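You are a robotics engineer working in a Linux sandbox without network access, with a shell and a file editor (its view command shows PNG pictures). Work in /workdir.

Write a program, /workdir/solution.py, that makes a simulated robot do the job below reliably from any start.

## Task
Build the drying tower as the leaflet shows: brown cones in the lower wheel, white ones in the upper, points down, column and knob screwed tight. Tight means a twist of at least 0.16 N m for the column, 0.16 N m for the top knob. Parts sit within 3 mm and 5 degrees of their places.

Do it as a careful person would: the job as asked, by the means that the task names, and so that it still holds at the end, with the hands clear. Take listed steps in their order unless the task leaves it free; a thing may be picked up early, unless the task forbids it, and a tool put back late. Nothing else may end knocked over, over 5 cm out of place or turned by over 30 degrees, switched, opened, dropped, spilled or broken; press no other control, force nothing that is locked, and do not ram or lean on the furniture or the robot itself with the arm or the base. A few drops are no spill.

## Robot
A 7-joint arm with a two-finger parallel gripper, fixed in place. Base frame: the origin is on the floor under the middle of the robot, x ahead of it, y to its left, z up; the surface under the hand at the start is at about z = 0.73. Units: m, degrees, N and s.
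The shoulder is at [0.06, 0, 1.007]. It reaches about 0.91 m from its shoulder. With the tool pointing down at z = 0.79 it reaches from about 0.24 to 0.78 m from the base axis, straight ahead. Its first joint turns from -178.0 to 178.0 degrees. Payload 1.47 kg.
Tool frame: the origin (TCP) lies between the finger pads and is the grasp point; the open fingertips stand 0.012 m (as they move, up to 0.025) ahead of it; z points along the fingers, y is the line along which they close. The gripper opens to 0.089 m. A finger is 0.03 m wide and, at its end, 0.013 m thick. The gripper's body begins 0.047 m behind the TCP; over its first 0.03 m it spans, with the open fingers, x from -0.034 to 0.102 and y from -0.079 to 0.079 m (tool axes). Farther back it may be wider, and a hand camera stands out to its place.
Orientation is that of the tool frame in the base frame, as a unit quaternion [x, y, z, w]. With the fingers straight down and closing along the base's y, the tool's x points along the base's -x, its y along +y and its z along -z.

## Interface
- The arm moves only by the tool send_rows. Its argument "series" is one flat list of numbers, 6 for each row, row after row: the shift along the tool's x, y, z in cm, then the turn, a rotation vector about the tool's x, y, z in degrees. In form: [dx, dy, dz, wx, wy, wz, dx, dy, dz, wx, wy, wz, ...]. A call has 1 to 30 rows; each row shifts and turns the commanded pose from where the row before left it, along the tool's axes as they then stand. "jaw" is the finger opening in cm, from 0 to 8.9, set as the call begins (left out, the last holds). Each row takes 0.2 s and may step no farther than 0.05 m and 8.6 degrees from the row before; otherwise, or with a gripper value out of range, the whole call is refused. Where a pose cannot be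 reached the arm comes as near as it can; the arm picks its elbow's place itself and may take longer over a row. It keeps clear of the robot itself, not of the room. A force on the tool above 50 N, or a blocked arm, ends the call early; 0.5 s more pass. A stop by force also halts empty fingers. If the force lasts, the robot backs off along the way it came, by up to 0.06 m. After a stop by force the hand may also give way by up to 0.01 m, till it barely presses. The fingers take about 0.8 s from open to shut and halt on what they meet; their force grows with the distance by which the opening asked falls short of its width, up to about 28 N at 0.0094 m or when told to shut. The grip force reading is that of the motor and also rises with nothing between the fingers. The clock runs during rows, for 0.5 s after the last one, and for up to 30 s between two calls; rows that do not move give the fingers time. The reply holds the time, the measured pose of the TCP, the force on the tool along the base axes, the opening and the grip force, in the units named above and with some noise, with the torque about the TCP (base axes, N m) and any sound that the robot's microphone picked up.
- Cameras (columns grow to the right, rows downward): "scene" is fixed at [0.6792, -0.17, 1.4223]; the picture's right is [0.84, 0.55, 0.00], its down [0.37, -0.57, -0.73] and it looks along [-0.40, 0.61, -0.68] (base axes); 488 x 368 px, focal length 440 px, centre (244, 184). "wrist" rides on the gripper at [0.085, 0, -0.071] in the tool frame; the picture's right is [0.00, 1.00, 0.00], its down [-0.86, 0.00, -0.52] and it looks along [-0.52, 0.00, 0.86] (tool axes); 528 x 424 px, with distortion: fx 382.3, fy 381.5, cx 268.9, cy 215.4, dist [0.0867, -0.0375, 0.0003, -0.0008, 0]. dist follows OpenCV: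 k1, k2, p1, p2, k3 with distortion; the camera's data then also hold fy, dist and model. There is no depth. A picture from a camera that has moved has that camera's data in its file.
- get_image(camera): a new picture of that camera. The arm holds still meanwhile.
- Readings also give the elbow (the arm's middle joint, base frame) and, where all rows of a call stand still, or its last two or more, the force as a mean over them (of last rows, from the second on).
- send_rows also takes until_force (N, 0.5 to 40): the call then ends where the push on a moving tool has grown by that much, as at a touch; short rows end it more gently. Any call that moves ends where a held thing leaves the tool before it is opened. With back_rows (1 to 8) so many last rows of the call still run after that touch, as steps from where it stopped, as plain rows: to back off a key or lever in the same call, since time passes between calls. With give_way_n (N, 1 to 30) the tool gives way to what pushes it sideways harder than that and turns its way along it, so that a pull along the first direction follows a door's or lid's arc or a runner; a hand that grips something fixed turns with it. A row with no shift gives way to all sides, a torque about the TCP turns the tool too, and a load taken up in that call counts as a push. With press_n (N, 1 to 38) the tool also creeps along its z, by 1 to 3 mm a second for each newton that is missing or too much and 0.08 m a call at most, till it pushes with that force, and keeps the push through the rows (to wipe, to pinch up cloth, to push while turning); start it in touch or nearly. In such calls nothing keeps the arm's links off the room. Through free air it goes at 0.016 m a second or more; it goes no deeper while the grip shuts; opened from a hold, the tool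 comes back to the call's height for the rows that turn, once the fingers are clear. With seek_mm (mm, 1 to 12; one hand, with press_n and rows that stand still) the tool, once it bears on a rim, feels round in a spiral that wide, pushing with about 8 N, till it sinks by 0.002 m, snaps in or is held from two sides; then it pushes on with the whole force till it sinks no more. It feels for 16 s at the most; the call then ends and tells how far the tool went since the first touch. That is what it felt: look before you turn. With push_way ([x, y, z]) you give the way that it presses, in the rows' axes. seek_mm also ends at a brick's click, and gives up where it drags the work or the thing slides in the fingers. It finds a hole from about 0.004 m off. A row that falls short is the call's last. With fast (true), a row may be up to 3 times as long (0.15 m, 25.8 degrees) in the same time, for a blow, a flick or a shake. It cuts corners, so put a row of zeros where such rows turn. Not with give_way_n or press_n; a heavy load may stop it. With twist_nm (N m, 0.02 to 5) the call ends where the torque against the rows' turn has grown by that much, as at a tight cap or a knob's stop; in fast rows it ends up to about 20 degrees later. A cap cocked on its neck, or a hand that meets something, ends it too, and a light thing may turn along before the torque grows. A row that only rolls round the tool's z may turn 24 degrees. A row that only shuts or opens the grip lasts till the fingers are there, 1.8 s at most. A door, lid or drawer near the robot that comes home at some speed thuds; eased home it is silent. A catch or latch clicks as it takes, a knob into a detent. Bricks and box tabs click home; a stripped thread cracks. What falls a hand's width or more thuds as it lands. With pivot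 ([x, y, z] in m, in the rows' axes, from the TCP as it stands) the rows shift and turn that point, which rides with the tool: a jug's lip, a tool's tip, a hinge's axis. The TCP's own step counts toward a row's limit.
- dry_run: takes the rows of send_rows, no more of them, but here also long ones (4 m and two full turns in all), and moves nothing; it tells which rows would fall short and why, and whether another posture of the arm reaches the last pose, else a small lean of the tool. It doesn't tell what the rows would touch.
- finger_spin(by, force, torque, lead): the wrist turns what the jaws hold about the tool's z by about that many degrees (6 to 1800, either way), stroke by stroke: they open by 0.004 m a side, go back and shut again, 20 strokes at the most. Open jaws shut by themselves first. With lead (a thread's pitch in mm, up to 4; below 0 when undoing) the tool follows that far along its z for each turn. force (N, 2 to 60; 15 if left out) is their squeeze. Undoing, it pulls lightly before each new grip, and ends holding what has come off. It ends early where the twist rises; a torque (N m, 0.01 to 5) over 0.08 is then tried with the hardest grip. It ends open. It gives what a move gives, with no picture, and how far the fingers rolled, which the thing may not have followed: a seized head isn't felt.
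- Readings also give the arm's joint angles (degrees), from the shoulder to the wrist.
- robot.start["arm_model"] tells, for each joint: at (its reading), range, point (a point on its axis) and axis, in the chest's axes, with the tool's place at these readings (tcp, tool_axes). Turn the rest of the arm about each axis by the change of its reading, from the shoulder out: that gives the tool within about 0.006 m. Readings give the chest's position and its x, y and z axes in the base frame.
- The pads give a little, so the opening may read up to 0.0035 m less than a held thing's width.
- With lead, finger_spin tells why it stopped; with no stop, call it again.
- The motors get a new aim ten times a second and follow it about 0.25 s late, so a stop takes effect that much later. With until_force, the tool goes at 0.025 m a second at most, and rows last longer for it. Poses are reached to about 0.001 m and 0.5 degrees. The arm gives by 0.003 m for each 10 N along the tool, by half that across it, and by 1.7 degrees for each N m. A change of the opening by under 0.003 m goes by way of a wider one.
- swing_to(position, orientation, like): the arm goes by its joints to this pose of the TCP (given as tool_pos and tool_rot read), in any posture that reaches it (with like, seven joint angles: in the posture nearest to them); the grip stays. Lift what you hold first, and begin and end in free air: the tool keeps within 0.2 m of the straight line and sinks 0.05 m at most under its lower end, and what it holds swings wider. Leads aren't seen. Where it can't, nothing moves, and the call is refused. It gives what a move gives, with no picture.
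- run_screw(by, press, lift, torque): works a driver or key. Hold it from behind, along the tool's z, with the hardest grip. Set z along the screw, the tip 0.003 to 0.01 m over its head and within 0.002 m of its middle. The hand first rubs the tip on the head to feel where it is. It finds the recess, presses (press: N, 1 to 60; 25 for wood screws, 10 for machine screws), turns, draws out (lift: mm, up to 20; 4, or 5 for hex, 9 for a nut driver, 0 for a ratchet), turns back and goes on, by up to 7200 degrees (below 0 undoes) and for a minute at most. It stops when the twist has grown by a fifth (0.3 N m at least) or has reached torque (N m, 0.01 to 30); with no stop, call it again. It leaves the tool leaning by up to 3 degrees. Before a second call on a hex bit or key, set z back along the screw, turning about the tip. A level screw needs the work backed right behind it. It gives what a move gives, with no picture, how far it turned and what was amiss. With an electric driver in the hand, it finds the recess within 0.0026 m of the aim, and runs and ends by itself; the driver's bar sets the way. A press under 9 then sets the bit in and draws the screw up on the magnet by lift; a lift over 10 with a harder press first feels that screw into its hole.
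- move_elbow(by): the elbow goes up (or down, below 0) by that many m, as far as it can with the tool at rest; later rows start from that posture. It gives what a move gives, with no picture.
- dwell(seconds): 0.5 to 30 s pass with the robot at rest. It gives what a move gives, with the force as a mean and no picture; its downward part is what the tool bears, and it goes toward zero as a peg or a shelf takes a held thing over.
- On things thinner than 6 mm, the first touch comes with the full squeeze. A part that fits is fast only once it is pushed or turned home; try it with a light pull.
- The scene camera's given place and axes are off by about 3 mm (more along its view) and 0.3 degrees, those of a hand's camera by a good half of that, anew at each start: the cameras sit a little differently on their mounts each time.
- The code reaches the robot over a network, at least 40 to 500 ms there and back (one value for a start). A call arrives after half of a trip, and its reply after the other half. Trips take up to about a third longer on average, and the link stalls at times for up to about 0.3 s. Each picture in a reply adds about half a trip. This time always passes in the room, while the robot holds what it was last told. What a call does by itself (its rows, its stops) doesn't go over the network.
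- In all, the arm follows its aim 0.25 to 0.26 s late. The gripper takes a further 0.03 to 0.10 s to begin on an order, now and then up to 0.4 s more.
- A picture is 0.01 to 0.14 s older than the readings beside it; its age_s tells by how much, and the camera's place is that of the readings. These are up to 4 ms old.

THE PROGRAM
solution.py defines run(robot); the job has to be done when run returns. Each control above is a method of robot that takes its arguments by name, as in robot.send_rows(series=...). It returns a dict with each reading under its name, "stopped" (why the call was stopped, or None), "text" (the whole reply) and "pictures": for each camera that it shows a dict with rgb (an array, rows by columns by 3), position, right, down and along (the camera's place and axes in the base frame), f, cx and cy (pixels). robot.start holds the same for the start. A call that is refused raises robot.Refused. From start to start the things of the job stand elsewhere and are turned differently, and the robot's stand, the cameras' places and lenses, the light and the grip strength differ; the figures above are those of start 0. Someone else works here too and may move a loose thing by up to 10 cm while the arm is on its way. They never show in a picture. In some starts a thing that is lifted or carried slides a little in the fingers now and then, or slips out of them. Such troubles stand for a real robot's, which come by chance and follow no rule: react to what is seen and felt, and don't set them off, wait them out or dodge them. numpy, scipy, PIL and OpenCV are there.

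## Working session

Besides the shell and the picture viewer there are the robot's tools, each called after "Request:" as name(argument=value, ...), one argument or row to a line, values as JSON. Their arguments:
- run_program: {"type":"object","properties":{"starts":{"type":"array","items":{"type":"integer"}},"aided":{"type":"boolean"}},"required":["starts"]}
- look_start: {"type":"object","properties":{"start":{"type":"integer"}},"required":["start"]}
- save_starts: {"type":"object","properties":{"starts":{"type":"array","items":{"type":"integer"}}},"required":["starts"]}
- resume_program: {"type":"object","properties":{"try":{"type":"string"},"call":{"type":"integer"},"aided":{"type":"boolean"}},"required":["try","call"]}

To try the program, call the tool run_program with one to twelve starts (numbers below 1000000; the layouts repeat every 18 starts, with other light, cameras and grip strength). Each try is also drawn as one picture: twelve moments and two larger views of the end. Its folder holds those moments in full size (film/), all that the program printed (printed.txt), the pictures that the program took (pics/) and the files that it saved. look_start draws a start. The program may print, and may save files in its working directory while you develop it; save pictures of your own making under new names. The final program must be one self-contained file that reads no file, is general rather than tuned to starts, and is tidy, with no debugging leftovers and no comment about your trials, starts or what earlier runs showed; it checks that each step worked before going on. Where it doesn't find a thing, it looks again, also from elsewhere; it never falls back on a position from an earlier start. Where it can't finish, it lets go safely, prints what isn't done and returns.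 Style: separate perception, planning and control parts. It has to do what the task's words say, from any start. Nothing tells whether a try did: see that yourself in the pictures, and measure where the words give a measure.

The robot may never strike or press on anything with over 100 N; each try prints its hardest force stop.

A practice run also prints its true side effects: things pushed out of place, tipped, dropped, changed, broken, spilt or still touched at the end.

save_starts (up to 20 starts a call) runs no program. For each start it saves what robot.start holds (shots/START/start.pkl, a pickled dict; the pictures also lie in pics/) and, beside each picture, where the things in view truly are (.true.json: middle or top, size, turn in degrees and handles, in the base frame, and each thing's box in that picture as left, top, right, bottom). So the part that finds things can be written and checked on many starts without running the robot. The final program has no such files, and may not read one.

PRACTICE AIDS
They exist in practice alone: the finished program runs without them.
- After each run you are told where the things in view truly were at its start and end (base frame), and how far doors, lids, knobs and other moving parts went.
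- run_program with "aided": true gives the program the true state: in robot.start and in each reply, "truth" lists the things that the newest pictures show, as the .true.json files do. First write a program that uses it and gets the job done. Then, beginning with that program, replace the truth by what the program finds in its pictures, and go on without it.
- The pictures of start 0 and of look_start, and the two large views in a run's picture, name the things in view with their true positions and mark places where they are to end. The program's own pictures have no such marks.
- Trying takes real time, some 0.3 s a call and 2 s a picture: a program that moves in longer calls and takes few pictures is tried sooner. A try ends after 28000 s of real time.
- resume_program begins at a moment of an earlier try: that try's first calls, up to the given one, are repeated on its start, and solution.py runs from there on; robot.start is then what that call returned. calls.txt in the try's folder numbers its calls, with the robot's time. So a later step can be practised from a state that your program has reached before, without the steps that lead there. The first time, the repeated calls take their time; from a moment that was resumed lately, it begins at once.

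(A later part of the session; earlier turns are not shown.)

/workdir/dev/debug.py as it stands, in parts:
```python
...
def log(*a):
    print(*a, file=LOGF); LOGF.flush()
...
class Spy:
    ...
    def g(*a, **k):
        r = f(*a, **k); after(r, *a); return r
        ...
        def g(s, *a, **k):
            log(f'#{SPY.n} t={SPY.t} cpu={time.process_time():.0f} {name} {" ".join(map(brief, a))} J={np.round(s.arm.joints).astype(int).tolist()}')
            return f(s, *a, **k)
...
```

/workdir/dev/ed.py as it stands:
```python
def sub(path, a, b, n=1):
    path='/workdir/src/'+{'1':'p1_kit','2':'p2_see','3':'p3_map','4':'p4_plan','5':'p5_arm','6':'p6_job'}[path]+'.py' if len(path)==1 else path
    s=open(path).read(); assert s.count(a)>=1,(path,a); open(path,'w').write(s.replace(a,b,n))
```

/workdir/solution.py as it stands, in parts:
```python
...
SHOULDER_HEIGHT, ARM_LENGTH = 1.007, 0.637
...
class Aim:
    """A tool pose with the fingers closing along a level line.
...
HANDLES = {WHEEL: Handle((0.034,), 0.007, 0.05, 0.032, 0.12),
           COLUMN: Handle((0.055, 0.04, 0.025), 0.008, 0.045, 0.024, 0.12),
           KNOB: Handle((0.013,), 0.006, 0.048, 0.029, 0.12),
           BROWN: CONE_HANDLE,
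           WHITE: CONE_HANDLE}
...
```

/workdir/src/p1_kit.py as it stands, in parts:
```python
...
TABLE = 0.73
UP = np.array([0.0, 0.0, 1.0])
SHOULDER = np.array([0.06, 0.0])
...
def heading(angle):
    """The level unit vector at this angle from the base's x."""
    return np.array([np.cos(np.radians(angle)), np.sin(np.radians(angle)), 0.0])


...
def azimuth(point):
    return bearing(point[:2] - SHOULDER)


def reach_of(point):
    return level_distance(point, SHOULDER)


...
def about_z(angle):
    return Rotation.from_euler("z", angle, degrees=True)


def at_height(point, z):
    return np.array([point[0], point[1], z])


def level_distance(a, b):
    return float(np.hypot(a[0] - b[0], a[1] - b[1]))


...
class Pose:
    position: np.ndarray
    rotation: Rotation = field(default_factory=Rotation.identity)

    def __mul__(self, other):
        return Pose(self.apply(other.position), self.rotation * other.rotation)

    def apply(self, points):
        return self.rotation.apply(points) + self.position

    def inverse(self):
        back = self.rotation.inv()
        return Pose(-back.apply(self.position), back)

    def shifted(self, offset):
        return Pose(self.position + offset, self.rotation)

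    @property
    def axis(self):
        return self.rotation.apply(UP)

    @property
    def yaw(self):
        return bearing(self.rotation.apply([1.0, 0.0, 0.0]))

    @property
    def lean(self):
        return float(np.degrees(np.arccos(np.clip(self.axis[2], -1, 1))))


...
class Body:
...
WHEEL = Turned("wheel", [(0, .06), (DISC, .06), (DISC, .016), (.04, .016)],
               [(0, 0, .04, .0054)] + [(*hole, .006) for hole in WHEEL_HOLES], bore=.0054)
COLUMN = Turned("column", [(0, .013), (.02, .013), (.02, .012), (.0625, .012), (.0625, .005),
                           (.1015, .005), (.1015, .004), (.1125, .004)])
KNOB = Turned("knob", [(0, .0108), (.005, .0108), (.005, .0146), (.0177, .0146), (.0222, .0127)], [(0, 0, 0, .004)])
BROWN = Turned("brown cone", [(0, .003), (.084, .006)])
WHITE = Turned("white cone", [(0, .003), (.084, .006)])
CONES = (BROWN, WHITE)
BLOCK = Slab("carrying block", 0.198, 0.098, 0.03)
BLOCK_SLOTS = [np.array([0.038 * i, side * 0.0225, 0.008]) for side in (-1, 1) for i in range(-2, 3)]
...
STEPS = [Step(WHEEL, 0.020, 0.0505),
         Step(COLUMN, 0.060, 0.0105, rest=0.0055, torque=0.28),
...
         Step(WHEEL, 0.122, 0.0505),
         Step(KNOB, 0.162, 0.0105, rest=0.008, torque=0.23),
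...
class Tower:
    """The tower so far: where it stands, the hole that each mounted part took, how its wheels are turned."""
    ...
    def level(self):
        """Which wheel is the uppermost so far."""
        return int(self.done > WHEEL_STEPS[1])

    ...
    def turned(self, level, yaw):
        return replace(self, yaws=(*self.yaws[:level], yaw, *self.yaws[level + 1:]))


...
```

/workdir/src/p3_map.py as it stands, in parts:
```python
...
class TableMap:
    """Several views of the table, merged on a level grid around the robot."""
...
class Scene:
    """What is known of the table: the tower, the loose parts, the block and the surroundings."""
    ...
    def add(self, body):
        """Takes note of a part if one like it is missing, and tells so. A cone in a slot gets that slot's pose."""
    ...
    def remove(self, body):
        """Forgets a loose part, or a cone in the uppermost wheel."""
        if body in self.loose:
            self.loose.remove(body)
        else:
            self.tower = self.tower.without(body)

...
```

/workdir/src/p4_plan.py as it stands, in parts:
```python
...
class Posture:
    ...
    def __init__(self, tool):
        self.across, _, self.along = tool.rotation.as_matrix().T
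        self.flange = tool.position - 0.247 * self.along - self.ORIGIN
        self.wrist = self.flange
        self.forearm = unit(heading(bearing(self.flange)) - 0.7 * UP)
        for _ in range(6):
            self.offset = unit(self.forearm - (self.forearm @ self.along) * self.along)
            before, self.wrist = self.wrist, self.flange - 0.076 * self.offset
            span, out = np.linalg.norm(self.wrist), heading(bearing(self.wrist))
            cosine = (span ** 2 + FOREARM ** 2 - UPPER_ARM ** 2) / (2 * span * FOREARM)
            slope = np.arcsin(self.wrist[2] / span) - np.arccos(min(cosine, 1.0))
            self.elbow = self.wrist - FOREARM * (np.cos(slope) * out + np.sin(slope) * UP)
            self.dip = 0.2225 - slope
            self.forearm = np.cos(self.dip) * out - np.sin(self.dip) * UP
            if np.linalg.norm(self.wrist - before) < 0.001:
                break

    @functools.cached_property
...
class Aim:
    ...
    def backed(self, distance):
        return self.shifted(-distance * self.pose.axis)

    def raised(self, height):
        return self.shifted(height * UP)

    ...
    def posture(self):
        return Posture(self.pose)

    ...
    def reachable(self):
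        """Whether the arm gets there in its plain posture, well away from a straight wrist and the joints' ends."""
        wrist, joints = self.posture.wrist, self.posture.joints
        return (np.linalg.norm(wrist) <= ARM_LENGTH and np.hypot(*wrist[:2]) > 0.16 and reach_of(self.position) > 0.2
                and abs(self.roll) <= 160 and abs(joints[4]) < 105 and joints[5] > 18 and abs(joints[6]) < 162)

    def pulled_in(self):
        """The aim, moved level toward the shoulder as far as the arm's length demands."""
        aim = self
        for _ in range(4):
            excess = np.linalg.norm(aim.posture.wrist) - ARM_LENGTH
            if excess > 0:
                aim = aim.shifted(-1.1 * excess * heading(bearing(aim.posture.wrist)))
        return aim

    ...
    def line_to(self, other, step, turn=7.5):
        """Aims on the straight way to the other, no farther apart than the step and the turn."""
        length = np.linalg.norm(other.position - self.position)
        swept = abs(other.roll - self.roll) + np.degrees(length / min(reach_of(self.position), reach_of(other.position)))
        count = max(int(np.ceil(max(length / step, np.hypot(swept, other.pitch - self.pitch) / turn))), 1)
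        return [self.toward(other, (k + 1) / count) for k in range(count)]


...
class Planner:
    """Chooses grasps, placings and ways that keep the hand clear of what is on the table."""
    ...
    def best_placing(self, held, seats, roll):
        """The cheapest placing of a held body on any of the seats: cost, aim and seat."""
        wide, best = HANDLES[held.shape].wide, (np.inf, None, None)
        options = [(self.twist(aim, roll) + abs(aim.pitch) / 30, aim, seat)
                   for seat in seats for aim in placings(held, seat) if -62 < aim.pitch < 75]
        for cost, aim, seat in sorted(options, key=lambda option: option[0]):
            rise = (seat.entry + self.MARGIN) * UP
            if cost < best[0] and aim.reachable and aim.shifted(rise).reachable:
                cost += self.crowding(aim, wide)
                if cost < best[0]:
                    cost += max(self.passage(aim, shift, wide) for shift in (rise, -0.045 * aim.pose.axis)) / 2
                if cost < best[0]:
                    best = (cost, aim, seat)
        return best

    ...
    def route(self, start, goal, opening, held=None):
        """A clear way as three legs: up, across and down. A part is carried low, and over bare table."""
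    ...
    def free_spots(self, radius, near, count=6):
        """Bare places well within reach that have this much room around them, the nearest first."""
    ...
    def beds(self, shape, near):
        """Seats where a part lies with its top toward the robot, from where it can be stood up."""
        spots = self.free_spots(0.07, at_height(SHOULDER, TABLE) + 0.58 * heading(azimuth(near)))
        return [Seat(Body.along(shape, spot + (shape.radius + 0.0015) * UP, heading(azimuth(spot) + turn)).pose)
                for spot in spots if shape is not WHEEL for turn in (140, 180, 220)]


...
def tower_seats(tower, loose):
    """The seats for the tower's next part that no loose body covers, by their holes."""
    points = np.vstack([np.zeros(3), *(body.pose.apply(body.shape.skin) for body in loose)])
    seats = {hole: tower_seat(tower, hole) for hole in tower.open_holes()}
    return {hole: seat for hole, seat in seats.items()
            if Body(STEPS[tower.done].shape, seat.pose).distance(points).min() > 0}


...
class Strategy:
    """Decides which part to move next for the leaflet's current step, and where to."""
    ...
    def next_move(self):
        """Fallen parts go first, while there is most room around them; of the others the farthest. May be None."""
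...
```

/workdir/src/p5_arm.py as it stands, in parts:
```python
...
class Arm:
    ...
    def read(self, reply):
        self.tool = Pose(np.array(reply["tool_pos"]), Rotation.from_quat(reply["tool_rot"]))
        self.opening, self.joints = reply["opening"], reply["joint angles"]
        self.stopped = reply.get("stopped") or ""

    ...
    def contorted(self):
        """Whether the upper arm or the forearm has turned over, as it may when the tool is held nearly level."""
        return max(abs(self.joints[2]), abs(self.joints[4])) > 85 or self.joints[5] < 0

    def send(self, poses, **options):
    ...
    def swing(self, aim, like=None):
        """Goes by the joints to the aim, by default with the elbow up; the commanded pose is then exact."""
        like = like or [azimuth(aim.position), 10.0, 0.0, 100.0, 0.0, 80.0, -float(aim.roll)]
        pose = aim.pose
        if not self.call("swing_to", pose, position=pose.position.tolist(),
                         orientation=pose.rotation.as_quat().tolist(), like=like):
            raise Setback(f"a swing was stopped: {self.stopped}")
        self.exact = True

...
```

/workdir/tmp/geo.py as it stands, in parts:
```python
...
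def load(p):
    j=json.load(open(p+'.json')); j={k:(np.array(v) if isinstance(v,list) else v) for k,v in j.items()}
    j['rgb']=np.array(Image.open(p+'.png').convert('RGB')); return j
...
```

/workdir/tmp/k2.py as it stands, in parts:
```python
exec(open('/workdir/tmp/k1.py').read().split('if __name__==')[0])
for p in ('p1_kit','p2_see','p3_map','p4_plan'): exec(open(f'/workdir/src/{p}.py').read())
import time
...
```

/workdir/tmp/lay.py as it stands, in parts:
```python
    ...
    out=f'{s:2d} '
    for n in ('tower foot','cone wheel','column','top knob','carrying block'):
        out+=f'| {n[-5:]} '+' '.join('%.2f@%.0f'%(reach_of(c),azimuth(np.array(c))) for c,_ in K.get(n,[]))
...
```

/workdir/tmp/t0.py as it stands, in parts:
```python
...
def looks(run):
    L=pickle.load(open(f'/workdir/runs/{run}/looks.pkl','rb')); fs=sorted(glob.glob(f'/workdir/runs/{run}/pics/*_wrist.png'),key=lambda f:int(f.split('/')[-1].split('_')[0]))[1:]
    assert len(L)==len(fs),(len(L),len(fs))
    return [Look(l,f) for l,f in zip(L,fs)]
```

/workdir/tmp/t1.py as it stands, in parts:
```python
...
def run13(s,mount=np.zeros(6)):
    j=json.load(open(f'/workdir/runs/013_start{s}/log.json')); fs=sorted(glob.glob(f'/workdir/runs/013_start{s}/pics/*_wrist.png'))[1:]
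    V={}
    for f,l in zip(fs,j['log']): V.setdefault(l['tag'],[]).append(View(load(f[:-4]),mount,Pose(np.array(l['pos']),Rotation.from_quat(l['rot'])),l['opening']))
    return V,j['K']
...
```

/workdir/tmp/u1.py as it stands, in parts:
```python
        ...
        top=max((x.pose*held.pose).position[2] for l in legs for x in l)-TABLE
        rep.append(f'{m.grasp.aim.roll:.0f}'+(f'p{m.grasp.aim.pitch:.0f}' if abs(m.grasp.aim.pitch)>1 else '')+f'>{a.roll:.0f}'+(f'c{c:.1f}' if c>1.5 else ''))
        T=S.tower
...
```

```bash
cd /workdir; python - <<'E'
exec(open('/workdir/dev/ed.py').read())
sub('4','''            if np.linalg.norm(self.wrist - before) < 0.001:
                break
''','''            self.settled = np.linalg.norm(self.wrist - before) < 0.001
            if self.settled:
                break
''')
sub('4','''    @property
    def spine(self):''','''    @property
    def plain(self):
        """Whether the wrist is well bent and the forearm not turned over."""
        return self.settled and self.joints[5] > 15 and abs(self.joints[4]) < 105

    @property
    def spine(self):''')
sub('4','''        """Whether the arm gets there in its plain posture, well away from a straight wrist and the joints' ends."""
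        wrist, joints = self.posture.wrist, self.posture.joints
        return (np.linalg.norm(wrist) <= ARM_LENGTH and np.hypot(*wrist[:2]) > 0.16 and reach_of(self.position) > 0.2
                and abs(self.roll) <= 160 and abs(joints[4]) < 105 and joints[5] > 18 and abs(joints[6]) < 162)
''','''        wrist = self.posture.wrist
        return (np.linalg.norm(wrist) <= ARM_LENGTH and np.hypot(*wrist[:2]) > 0.16 and reach_of(self.position) > 0.2
                and self.posture.plain and max(abs(self.roll), abs(self.posture.joints[6])) <= 160)
''')
sub('4','''        """The aim, moved level toward the shoulder as far as the arm's length demands."""
        aim = self
''','''        """The aim, pitched less and moved level toward the shoulder as far as the wrist and the arm's length demand."""
        aim = self
        while abs(aim.pitch) > 4 and not aim.posture.plain:
            aim = replace(aim, pitch=aim.pitch - 4 * np.sign(aim.pitch))
''')
sub('4','''        """Seats where a part lies with its top toward the robot, from where it can be stood up."""
        spots = self.free_spots(0.07, at_height(SHOULDER, TABLE) + 0.58 * heading(azimuth(near)))
''','''        """Seats where a part lies across the arm's reach, from where it can be stood up."""
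        spots = self.free_spots(0.07, at_height(SHOULDER, TABLE) + 0.48 * heading(azimuth(near)))
''')
sub('4','''for turn in (140, 180, 220)]''','''for turn in (-100, -60, 60, 100)]''')
sub('4','''if -62 < aim.pitch < 75]''','''if -62 < aim.pitch < 82]''')
sub('5','''        """Goes by the joints to the aim, by default with the elbow up; the commanded pose is then exact."""
        like = like or [azimuth(aim.position), 10.0, 0.0, 100.0, 0.0, 80.0, -float(aim.roll)]
        pose = aim.pose
''','''        """Goes by the joints to the aim, by default in the plain posture; the commanded pose is then exact."""
        pose, like = aim.pose, like or aim.posture.joints
''')
sub('5','''        """Whether the upper arm or the forearm has turned over, as it may when the tool is held nearly level."""
        return max(abs(self.joints[2]), abs(self.joints[4])) > 85 or self.joints[5] < 0
''','''        """Whether the upper arm, the forearm or the wrist has turned over."""
        return abs(self.joints[2]) > 85 or abs(self.joints[4]) > 130 or self.joints[5] < 0
''')
E
cat > tmp/fake.py <<'E'
import json,pickle,sys,time
for p in ('p1_kit','p2_see','p3_map','p4_plan'): exec(open(f'/workdir/src/{p}.py').read())
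np.set_printoptions(precision=1,suppress=True,linewidth=200)
def truths():
    for s in [18,19,21,23,25,27,28,31,32,33,34,35]: yield s,json.load(open(f'/workdir/runs/013_start{s}/log.json'))['K']
    for s in (0,1,4,6,14,16):
        L=pickle.load(open(f'/workdir/runs/016_start{s}/looks.pkl','rb')); K={}
        for l in L[:4]:
            for t in l['truth']:
                T=K.setdefault(t['name'],[])
                if all(level_distance(t['centre'],x['centre'])>.015 for x in T): T.append(t)
        yield s,K
class FakeSur(Surroundings):
    def __init__(s,K,bodies):
        t=TableMap.__new__(TableMap); t.cells=np.stack(np.meshgrid(np.arange(-.6,1,.003),np.arange(-.7,.95,.003)),axis=-1); s.table=t
        lf=K['leaflet'][0]; c=np.array(lf['centre']); n=heading(lf['yaw']+90)
        if n@(c-[.06,0,0])<0: n=-n
        foot=np.array(K['tower foot'][0]['centre'])
        P=[at_height(c,TABLE)+u*np.cross(UP,n)+h*UP+(h-.13)*.35*n for u in np.arange(-.19,.19,.01) for h in np.arange(0,.27,.02)]
        s.tall=np.array(P); d=(t.cells-c[:2])@n[:2]
        front=min((b.position-c)@n-b.shape.radius for b in bodies)-.04
        s.room=np.clip(np.minimum(-d-.05,d-front),0,None).astype(np.float32)
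def scene(K):
    S=Scene(); P=lambda t:Pose(at_height(t['centre'],TABLE),about_z(t['yaw']))
    S.tower=Tower(at_height(K['tower foot'][0]['centre'],TABLE))
    S.loose=[Body(BLOCK,P(K['carrying block'][0]))]
    for n,sh in (('cone wheel',WHEEL),('column',COLUMN),('top knob',KNOB)):
        for t in K[n]: S.loose.append(Body(sh,P(t)))
    for n,sh in (('brown cone',BROWN),('white cone',WHITE)):
        for t in K[n]: S.add(Body(sh,Pose(at_height(t['centre'],.738))))
    S.surroundings=FakeSur(K,S.bodies); return S
def audit(legs):
    A=[a for l in legs for a in l]; A=[b for a,c in zip(A,A[1:]) for b in a.line_to(c,.036,8)]
    J=np.array([a.posture.joints for a in A])
    return f'!J5 {np.abs(J[:,4]).max():.0f} J6 {J[:,5].min():.0f} J7 {np.abs(J[:,6]).max():.0f}!' if J[:,5].min()<10 or np.abs(J[:,4]).max()>115 or np.abs(J[:,6]).max()>170 else ''
def one(S,aim,rep,routes=True):
    m=Strategy(S,aim.roll).next_move()
    if m is None: rep.append('NONE'); return None
    h=HANDLES[m.body.shape]; g=m.grasp.aim; w=''
    if routes: w=audit(Planner(S.bodies,S.surroundings).route(aim,g.backed(h.standoff).pulled_in(),h.wide)+[[g]])
    S.remove(m.body); held=Body(m.body.shape,g.pose.inverse()*m.body.pose); P=Planner(S.bodies,S.surroundings)
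    if m.seats: c,a,seat=P.best_placing(held,m.seats,g.roll)
    else: seats=tower_seats(S.tower,S.loose); c,a,seat=P.best_placing(held,seats.values(),g.roll)
    if routes: w+=audit(P.route(g.shifted(m.grasp.way_out),a.raised(seat.entry+.015),m.grasp.width,held))
    f=lambda a:f'{a.roll:.0f}'+(f'p{a.pitch:.0f}' if abs(a.pitch)>1 else '')
    rep.append((('BED ' if seat.pose.lean>4 else 'ASIDE ')+m.body.shape.name[:3]+' ' if m.seats else '')+f(g)+'>'+f(a)+(f'c{c:.1f}' if c>3 else '')+w)
    if m.seats: S.add(Body(m.body.shape,seat.pose if seat.pose.lean<4 else seat.pose.shifted(-.0015*UP)))
    else:
        T=S.tower; hole=next(k for k in seats if seats[k] is seat)
        if m.body.shape is WHEEL: T=T.turned(T.done>0,(a.pose*held.pose).yaw)
        S.tower=replace(T,holes=(*T.holes,hole))
    return a.backed(.045).pulled_in()
E
cat > tmp/w1.py <<'E'
exec(open('/workdir/tmp/fake.py').read())
for i,(s,K) in enumerate(truths()):
    if i%2!=int(sys.argv[1]): continue
    t0=time.time(); S=scene(K); aim=Aim(at_height(S.tower.position,1.0)); rep=[]; snaps={}
    while aim and S.tower.done<len(STEPS):
        snaps.setdefault(S.tower.done,((S.tower.holes,S.tower.yaws),[(b.shape.name,b.position,b.pose.rotation.as_quat()) for b in S.loose]))
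        aim=one(S,aim,rep)
    pickle.dump(snaps,open(f'/workdir/tmp/snap{s}.pkl','wb'))
    print(s,f'{time.time()-t0:.0f}s',[m.name for m in S.missing],' '.join(rep),flush=True)
E
export OMP_NUM_THREADS=1 OPENBLAS_NUM_THREADS=1; (timeout 570 python tmp/w1.py 0 > tmp/o0.txt 2>&1 &  timeout 570 python tmp/w1.py 1 > tmp/o1.txt 2>&1; wait); cat tmp/o0.txt tmp/o1.txt
```

```text
18 41s [] 0>-26 -15>0 0>0 0>-40 0>30 0>60 -15>-60 -15>2 0>0 0>0 0>20 0>-20 0>20 -15>-20
21 44s [] 0p20>67p20 0>0 0>0 0>-40 0>30 15>60 30>-60 0>-25 15>0 0>0 0>-20 0>20 15>20 30>-20
Traceback (most recent call last):
  File "/workdir/tmp/w1.py", line 4, in <module>
    t0=time.time(); S=scene(K); aim=Aim(at_height(S.tower.position,1.0)); rep=[]; snaps={}
                      ~~~~~^^^
  File "<string>", line 31, in scene
  File "<string>", line 16, in __init__
KeyError: 'leaflet'
19 39s [] 0p10>-14p10 0>0 -45>0 -45>-40 -45>-60 -45>30 15>60 0>-17 -15>0 -45>0 -45>-20 -45>-20 15>20 -60>-50
23 43s [] 0>-16 15>0 0>0 15>-40 -60>-60 -60>30 0>60 0>-20 ASIDE kno 0p10>0p10 0>0 15>0 15>20 15>20 0>-20 0>-10
27 40s [] 0>10 0>0 0>0 0>40 -15>-30 15>60 30>-60 -15>-38 -30>0 0>0 15>20 -15>-20 15>20 30>0
Traceback (most recent call last):
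  File "/workdir/tmp/w1.py", line 4, in <module>
    t0=time.time(); S=scene(K); aim=Aim(at_height(S.tower.position,1.0)); rep=[]; snaps={}
                      ~~~~~^^^
  File "<string>", line 31, in scene
  File "<string>", line 16, in __init__
KeyError: 'leaflet'
```

```bash
cd /workdir; ls; wc -l src/*.py; cat tmp/fake.py; cat tmp/w1.py
```

```text
build.sh
dev
pics
runs
shots
solution.py
src
start0
tmp
   347 src/p1_kit.py
   190 src/p2_see.py
   595 src/p3_map.py
   505 src/p4_plan.py
   129 src/p5_arm.py
   398 src/p6_job.py
  2164 total
import json,pickle,sys,time
for p in ('p1_kit','p2_see','p3_map','p4_plan'): exec(open(f'/workdir/src/{p}.py').read())
np.set_printoptions(precision=1,suppress=True,linewidth=200)
def truths():
    for s in [18,19,21,23,25,27,28,31,32,33,34,35]: yield s,json.load(open(f'/workdir/runs/013_start{s}/log.json'))['K']
    for s in (0,1,4,6,14,16):
        L=pickle.load(open(f'/workdir/runs/016_start{s}/looks.pkl','rb')); K={}
        for l in L[:4]:
            for t in l['truth']:
                T=K.setdefault(t['name'],[])
                if all(level_distance(t['centre'],x['centre'])>.015 for x in T): T.append(t)
        yield s,K
class FakeSur(Surroundings):
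    def __init__(s,K,bodies):
        t=TableMap.__new__(TableMap); t.cells=np.stack(np.meshgrid(np.arange(-.6,1,.003),np.arange(-.7,.95,.003)),axis=-1); s.table=t
        lf=K['leaflet'][0]; c=np.array(lf['centre']); n=heading(lf['yaw']+90)
        if n@(c-[.06,0,0])<0: n=-n
        foot=np.array(K['tower foot'][0]['centre'])
        P=[at_height(c,TABLE)+u*np.cross(UP,n)+h*UP+(h-.13)*.35*n for u in np.arange(-.19,.19,.01) for h in np.arange(0,.27,.02)]
        s.tall=np.array(P); d=(t.cells-c[:2])@n[:2]
        front=min((b.position-c)@n-b.shape.radius for b in bodies)-.04
        s.room=np.clip(np.minimum(-d-.05,d-front),0,None).astype(np.float32)
def scene(K):
    S=Scene(); P=lambda t:Pose(at_height(t['centre'],TABLE),about_z(t['yaw']))
    S.tower=Tower(at_height(K['tower foot'][0]['centre'],TABLE))
    S.loose=[Body(BLOCK,P(K['carrying block'][0]))]
    for n,sh in (('cone wheel',WHEEL),('column',COLUMN),('top knob',KNOB)):
        for t in K[n]: S.loose.append(Body(sh,P(t)))
    for n,sh in (('brown cone',BROWN),('white cone',WHITE)):
        for t in K[n]: S.add(Body(sh,Pose(at_height(t['centre'],.738))))
    S.surroundings=FakeSur(K,S.bodies); return S
def audit(legs):
    A=[a for l in legs for a in l]; A=[b for a,c in zip(A,A[1:]) for b in a.line_to(c,.036,8)]
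    J=np.array([a.posture.joints for a in A])
    return f'!J5 {np.abs(J[:,4]).max():.0f} J6 {J[:,5].min():.0f} J7 {np.abs(J[:,6]).max():.0f}!' if J[:,5].min()<10 or np.abs(J[:,4]).max()>115 or np.abs(J[:,6]).max()>170 else ''
def one(S,aim,rep,routes=True):
    m=Strategy(S,aim.roll).next_move()
    if m is None: rep.append('NONE'); return None
    h=HANDLES[m.body.shape]; g=m.grasp.aim; w=''
    if routes: w=audit(Planner(S.bodies,S.surroundings).route(aim,g.backed(h.standoff).pulled_in(),h.wide)+[[g]])
    S.remove(m.body); held=Body(m.body.shape,g.pose.inverse()*m.body.pose); P=Planner(S.bodies,S.surroundings)
    if m.seats: c,a,seat=P.best_placing(held,m.seats,g.roll)
    else: seats=tower_seats(S.tower,S.loose); c,a,seat=P.best_placing(held,seats.values(),g.roll)
    if routes: w+=audit(P.route(g.shifted(m.grasp.way_out),a.raised(seat.entry+.015),m.grasp.width,held))
    f=lambda a:f'{a.roll:.0f}'+(f'p{a.pitch:.0f}' if abs(a.pitch)>1 else '')
    rep.append((('BED ' if seat.pose.lean>4 else 'ASIDE ')+m.body.shape.name[:3]+' ' if m.seats else '')+f(g)+'>'+f(a)+(f'c{c:.1f}' if c>3 else '')+w)
    if m.seats: S.add(Body(m.body.shape,seat.pose if seat.pose.lean<4 else seat.pose.shifted(-.0015*UP)))
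    else:
        T=S.tower; hole=next(k for k in seats if seats[k] is seat)
        if m.body.shape is WHEEL: T=T.turned(T.done>0,(a.pose*held.pose).yaw)
        S.tower=replace(T,holes=(*T.holes,hole))
    return a.backed(.045).pulled_in()
exec(open('/workdir/tmp/fake.py').read())
for i,(s,K) in enumerate(truths()):
    if i%2!=int(sys.argv[1]): continue
    t0=time.time(); S=scene(K); aim=Aim(at_height(S.tower.position,1.0)); rep=[]; snaps={}
    while aim and S.tower.done<len(STEPS):
        snaps.setdefault(S.tower.done,((S.tower.holes,S.tower.yaws),[(b.shape.name,b.position,b.pose.rotation.as_quat()) for b in S.loose]))
        aim=one(S,aim,rep)
    pickle.dump(snaps,open(f'/workdir/tmp/snap{s}.pkl','wb'))
    print(s,f'{time.time()-t0:.0f}s',[m.name for m in S.missing],' '.join(rep),flush=True)
```

```bash
cd /workdir; cat src/p1*.py
```

```text
"""Builds the cone drying tower.

The file has five parts: the shapes of the kit and the hand, perception (pictures to poses),
planning (poses to grasps and ways), control (the robot's calls) and the job itself.
Lengths are in metres, angles in degrees, poses in the robot's base frame.
"""
import collections
import contextlib
import functools
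import itertools
from dataclasses import dataclass, field, replace

import cv2
import numpy as np
from scipy.ndimage import gaussian_filter, maximum_filter
from scipy.optimize import least_squares
from scipy.spatial.distance import cdist
from scipy.spatial.transform import Rotation

# ======================================================================================
# Shapes of the kit and of the hand
# ======================================================================================

TABLE = 0.73
UP = np.array([0.0, 0.0, 1.0])
SHOULDER = np.array([0.06, 0.0])


def unit(vector):
    return vector / np.maximum(np.linalg.norm(vector, axis=-1, keepdims=True), 1e-12)


def heading(angle):
    """The level unit vector at this angle from the base's x."""
    return np.array([np.cos(np.radians(angle)), np.sin(np.radians(angle)), 0.0])


def bearing(vector):
    return float(np.degrees(np.arctan2(vector[1], vector[0])))


def azimuth(point):
    return bearing(point[:2] - SHOULDER)


def reach_of(point):
    return level_distance(point, SHOULDER)


def wrap(angle, period=360.0):
    return (angle + period / 2) % period - period / 2


def about_z(angle):
    return Rotation.from_euler("z", angle, degrees=True)


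def at_height(point, z):
    return np.array([point[0], point[1], z])


def level_distance(a, b):
    return float(np.hypot(a[0] - b[0], a[1] - b[1]))


def circle(radius, height, count):
    angles = np.linspace(0, 2 * np.pi, count, endpoint=False)
    return np.c_[radius * np.cos(angles), radius * np.sin(angles), np.full(count, height)]


@dataclass(frozen=True)
class Pose:
    position: np.ndarray
    rotation: Rotation = field(default_factory=Rotation.identity)

    def __mul__(self, other):
        return Pose(self.apply(other.position), self.rotation * other.rotation)

    def apply(self, points):
        return self.rotation.apply(points) + self.position

    def inverse(self):
        back = self.rotation.inv()
        return Pose(-back.apply(self.position), back)

    def shifted(self, offset):
        return Pose(self.position + offset, self.rotation)

    @property
    def axis(self):
        return self.rotation.apply(UP)

    @property
    def yaw(self):
        return bearing(self.rotation.apply([1.0, 0.0, 0.0]))

    @property
    def lean(self):
        return float(np.degrees(np.arccos(np.clip(self.axis[2], -1, 1))))


class Turned:
    """A turned part: (height, radius) pairs from its underside up, the rims of its holes, a bore right through."""

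    def __init__(self, name, profile, rims=(), bore=0.0):
        self.name, self.bore = name, bore
        self.profile = np.array(profile)
        self.rims = [(0.0, 0.0, h, r) for h, r in profile] + list(rims)
        self.height, self.radius = self.profile.max(axis=0)
        corners = np.vstack([self.profile, [self.height, 0.0]])
        rings = np.vstack([np.linspace(a, b, int(np.linalg.norm(b - a) / 0.007) + 2)
                           for a, b in zip(corners, corners[1:])])
        self.skin = np.vstack([circle(r, h, max(int(r * 900), 6)) for h, r in rings])

    def distance(self, points):
        """Distance of points in the part's frame from its surface, below zero inside."""
        h, r = points[..., 2], np.hypot(points[..., 0], points[..., 1])
        nearest = np.full(h.shape, np.inf)
        for (h0, r0), (h1, r1) in zip(self.profile, self.profile[1:]):
            if h1 > h0:
                sideways = r - np.interp(h, [h0, h1], [r0, r1])
                nearest = np.minimum(nearest, box_distance([sideways, np.maximum(h0 - h, h - h1)]))
        return np.maximum(nearest, self.bore - r) if self.bore else nearest

    def edges(self, eye):
        """Points and tangents of the rims and of the flanks' outlines as seen from the eye."""
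        points, tangents = [], []
        for x, y, h, r in self.rims:
            count = int(np.clip(r * 2500, 24, 90))
            points.append(circle(r, h, count) + [x, y, 0.0])
            tangents.append(np.cross(UP, circle(1.0, 0.0, count)))
        for (h0, r0), (h1, r1) in zip(self.profile, self.profile[1:]):
            if h1 - h0 < 0.008:
                continue
            slope = (r1 - r0) / (h1 - h0)
            cosine = (r0 + slope * (eye[2] - h0)) / max(np.hypot(eye[0], eye[1]), 1e-6)
            if abs(cosine) >= 1:
                continue
            h = np.arange(h0 + 0.002, h1 - 0.001, 0.002)
            for side in (-1, 1):
                out = heading(bearing(eye) + side * np.degrees(np.arccos(cosine)))
                points.append(np.outer(r0 + slope * (h - h0), out) + np.outer(h, UP))
                tangents.append(np.tile(UP + slope * out, (len(h), 1)))
        return np.vstack(points), np.vstack(tangents)


class Slab:
    """A box that stands on its underside."""

    def __init__(self, name, length, width, height):
        self.name = name
        self.half = np.array([length, width, height]) / 2
        self.height, self.radius = height, float(np.hypot(length, width)) / 2
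        grid = np.array(list(itertools.product(*(np.linspace(-half, half, int(half / 0.003)) for half in self.half))))
        self.skin = grid[np.isclose(np.abs(grid), self.half).any(axis=1)] + height / 2 * UP

    def distance(self, points):
        excess = np.abs(points - self.half[2] * UP) - self.half
        return box_distance([excess[..., 0], excess[..., 1], excess[..., 2]])

    def edges(self, eye):
        corners = np.array([(-1, -1, 2), (1, -1, 2), (1, 1, 2), (-1, 1, 2)]) * self.half
        points, tangents = [], []
        for a, b in zip(corners, np.roll(corners, -1, axis=0)):
            for drop in (0.0, self.height):
                points.append(np.linspace(a, b, 26)[1:-1] - drop * UP)
                tangents.append(np.tile(unit(b - a), (24, 1)))
        return np.vstack(points), np.vstack(tangents)


def box_distance(excess):
    """Signed distance from a box, given by how far a point lies beyond it along each axis."""
    excess = np.array(excess)
    return np.sqrt((np.maximum(excess, 0) ** 2).sum(axis=0)) + np.minimum(excess.max(axis=0), 0)


@dataclass(eq=False)
class Body:
    shape: object
    pose: Pose

    @property
    def position(self):
        return self.pose.position

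    def point(self, height):
        return self.pose.apply(height * UP)

    @property
    def middle(self):
        return self.point(self.shape.height / 2)

    @staticmethod
    def along(shape, middle, axis):
        """The body that has its middle at this place and its axis this way."""
        lean = np.degrees(np.arccos(np.clip(axis[2], -1, 1)))
        turn = Rotation.from_euler("ZY", [bearing(axis), lean], degrees=True)
        return Body(shape, Pose(middle - shape.height / 2 * axis, turn))

    def flipped(self):
        return Body.along(self.shape, self.middle, -self.pose.axis)

    def spun(self, angle):
        return Body(self.shape, self.pose * Pose(np.zeros(3), about_z(angle)))

    def distance(self, points):
        local = (points - self.position) @ self.pose.rotation.as_matrix()
        return self.shape.distance(local)


class Group:
    """The shape of several bodies that move as one, in the frame of the first."""

    def __init__(self, bodies):
        self.members = [Body(body.shape, bodies[0].pose.inverse() * body.pose) for body in bodies]
        self.name, self.radius = bodies[0].shape.name, bodies[0].shape.radius
        self.height = max(member.point(member.shape.height)[2] for member in self.members)

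    def distance(self, points):
        return np.min([member.distance(points) for member in self.members], axis=0)

    def edges(self, eye):
        found = [(member.pose, *member.shape.edges(member.pose.inverse().apply(eye))) for member in self.members]
        return (np.vstack([pose.apply(points) for pose, points, _ in found]),
                np.vstack([pose.rotation.apply(tangents) for pose, _, tangents in found]))


HOLE_CIRCLE, HOLE_STEP, DISC = 0.046, 72.0, 0.024
WHEEL_HOLES = [HOLE_CIRCLE * heading(k * HOLE_STEP) + DISC * UP for k in range(5)]
FOOT = Turned("foot", [(0, .07), (.01, .07), (.01, .016), (.02, .016), (.02, .005), (.059, .005),
                       (.059, .004), (.0705, .004)])
WHEEL = Turned("wheel", [(0, .06), (DISC, .06), (DISC, .016), (.04, .016)],
               [(0, 0, .04, .0054)] + [(*hole, .006) for hole in WHEEL_HOLES], bore=.0054)
COLUMN = Turned("column", [(0, .013), (.02, .013), (.02, .012), (.0625, .012), (.0625, .005),
                           (.1015, .005), (.1015, .004), (.1125, .004)])
KNOB = Turned("knob", [(0, .0108), (.005, .0108), (.005, .0146), (.0177, .0146), (.0222, .0127)], [(0, 0, 0, .004)])
BROWN = Turned("brown cone", [(0, .003), (.084, .006)])
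WHITE = Turned("white cone", [(0, .003), (.084, .006)])
CONES = (BROWN, WHITE)
BLOCK = Slab("carrying block", 0.198, 0.098, 0.03)
BLOCK_SLOTS = [np.array([0.038 * i, side * 0.0225, 0.008]) for side in (-1, 1) for i in range(-2, 3)]


@dataclass(frozen=True)
class Step:
    """A part as the leaflet mounts it, with its final height over the table.

    It meets its stud or hole by `entry` above that height, and slides down to `rest` above it or lower.
    """

    shape: Turned
    height: float
    entry: float
    rest: float = 0.006
    torque: float = 0.0


STEPS = [Step(WHEEL, 0.020, 0.0505),
         Step(COLUMN, 0.060, 0.0105, rest=0.0055, torque=0.28),
         *[Step(BROWN, 0.023, 0.021, rest=0.011)] * 5,
         Step(WHEEL, 0.122, 0.0505),
         Step(KNOB, 0.162, 0.0105, rest=0.008, torque=0.23),
         *[Step(WHITE, 0.125, 0.021, rest=0.011)] * 5]
WHEEL_STEPS = [number for number, step in enumerate(STEPS) if step.shape is WHEEL]


@dataclass(frozen=True)
class Tower:
    """The tower so far: where it stands, the hole that each mounted part took, how its wheels are turned."""

    position: np.ndarray
    holes: tuple = ()
    yaws: tuple = (0.0, 0.0)

    @property
    def done(self):
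        return len(self.holes)

    @property
    def level(self):
        """Which wheel is the uppermost so far."""
        return int(self.done > WHEEL_STEPS[1])

    def bodies(self):
        return [Body(FOOT, Pose(self.position)),
                *(Body(STEPS[number].shape, self.place(number, hole)) for number, hole in enumerate(self.holes))]

    @property
    def disc(self):
        """The uppermost wheel, or the foot while there is none."""
        return [body for body in self.bodies if body.shape in (FOOT, WHEEL)][-1]

    @property
    def top(self):
        """That disc and all that was mounted after it."""
        return self.bodies[self.bodies.index(self.disc):]

    @property
    def cones(self):
        """The cones in the uppermost wheel."""
        return [body for body in self.top if body.shape in CONES]

    def place(self, number, hole=None):
        turn = about_z(self.yaws[number >= WHEEL_STEPS[1]])
        aside = 0.0 if hole is None else turn.apply(at_height(WHEEL_HOLES[hole], 0.0))
        return Pose(self.position + STEPS[number].height * UP + aside, turn)

    def open_holes(self):
        """The holes that the next part may take; None stands for the tower's axis."""
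        if STEPS[self.done].shape not in CONES:
            return [None]
        return [hole for hole in range(5) if hole not in self.holes[WHEEL_STEPS[self.level]:]]

    def without(self, cone):
        """The tower after a cone has left its uppermost wheel."""
        number = self.bodies.index(cone) - 1
        return replace(self, holes=self.holes[:number] + self.holes[number + 1:])

    def turned(self, level, yaw):
        return replace(self, yaws=(*self.yaws[:level], yaw, *self.yaws[level + 1:]))


def fingertip(opening):
    """How far the fingertips stand ahead of the TCP."""
    return -0.030 + float(np.sqrt(0.055 ** 2 - (opening / 2 - 0.009) ** 2))


def finger_boxes(opening):
    """The fingers as boxes in the tool frame, each as its ranges in x, y and z."""
    tip, inner = fingertip(opening), opening / 2
    steps = [(0.015, 0.008, 0.0, 0.02), (0.015, 0.013, 0.018, 0.05), (0.017, 0.024, 0.04, 0.075)]
    return [((-half, half), (side * inner, side * (inner + thick)), (tip - far, tip - near))
            for side in (-1, 1) for half, thick, near, far in steps]


def hand_boxes(opening):
    """The fingers, their links, the gripper's body, the box on its back, the camera and the wrist."""
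    links = opening / 2 + 0.035
    return finger_boxes(opening) + [((-0.018, 0.018), (-links, -opening / 2), (-0.047, -0.03)),
                                    ((-0.018, 0.018), (opening / 2, links), (-0.047, -0.03)),
                                    ((-0.012, 0.012), (-0.082, 0.082), (-0.1, -0.045)),
                                    ((-0.034, 0.034), (-0.053, 0.053), (-0.1, -0.047)),
                                    ((-0.059, -0.03), (-0.018, 0.018), (-0.125, -0.078)),
                                    ((0.068, 0.107), (-0.016, 0.016), (-0.105, -0.062)),
                                    ((0.03, 0.085), (-0.008, 0.008), (-0.135, -0.085)),
                                    ((-0.042, 0.042), (-0.056, 0.056), (-0.3, -0.1))]
```

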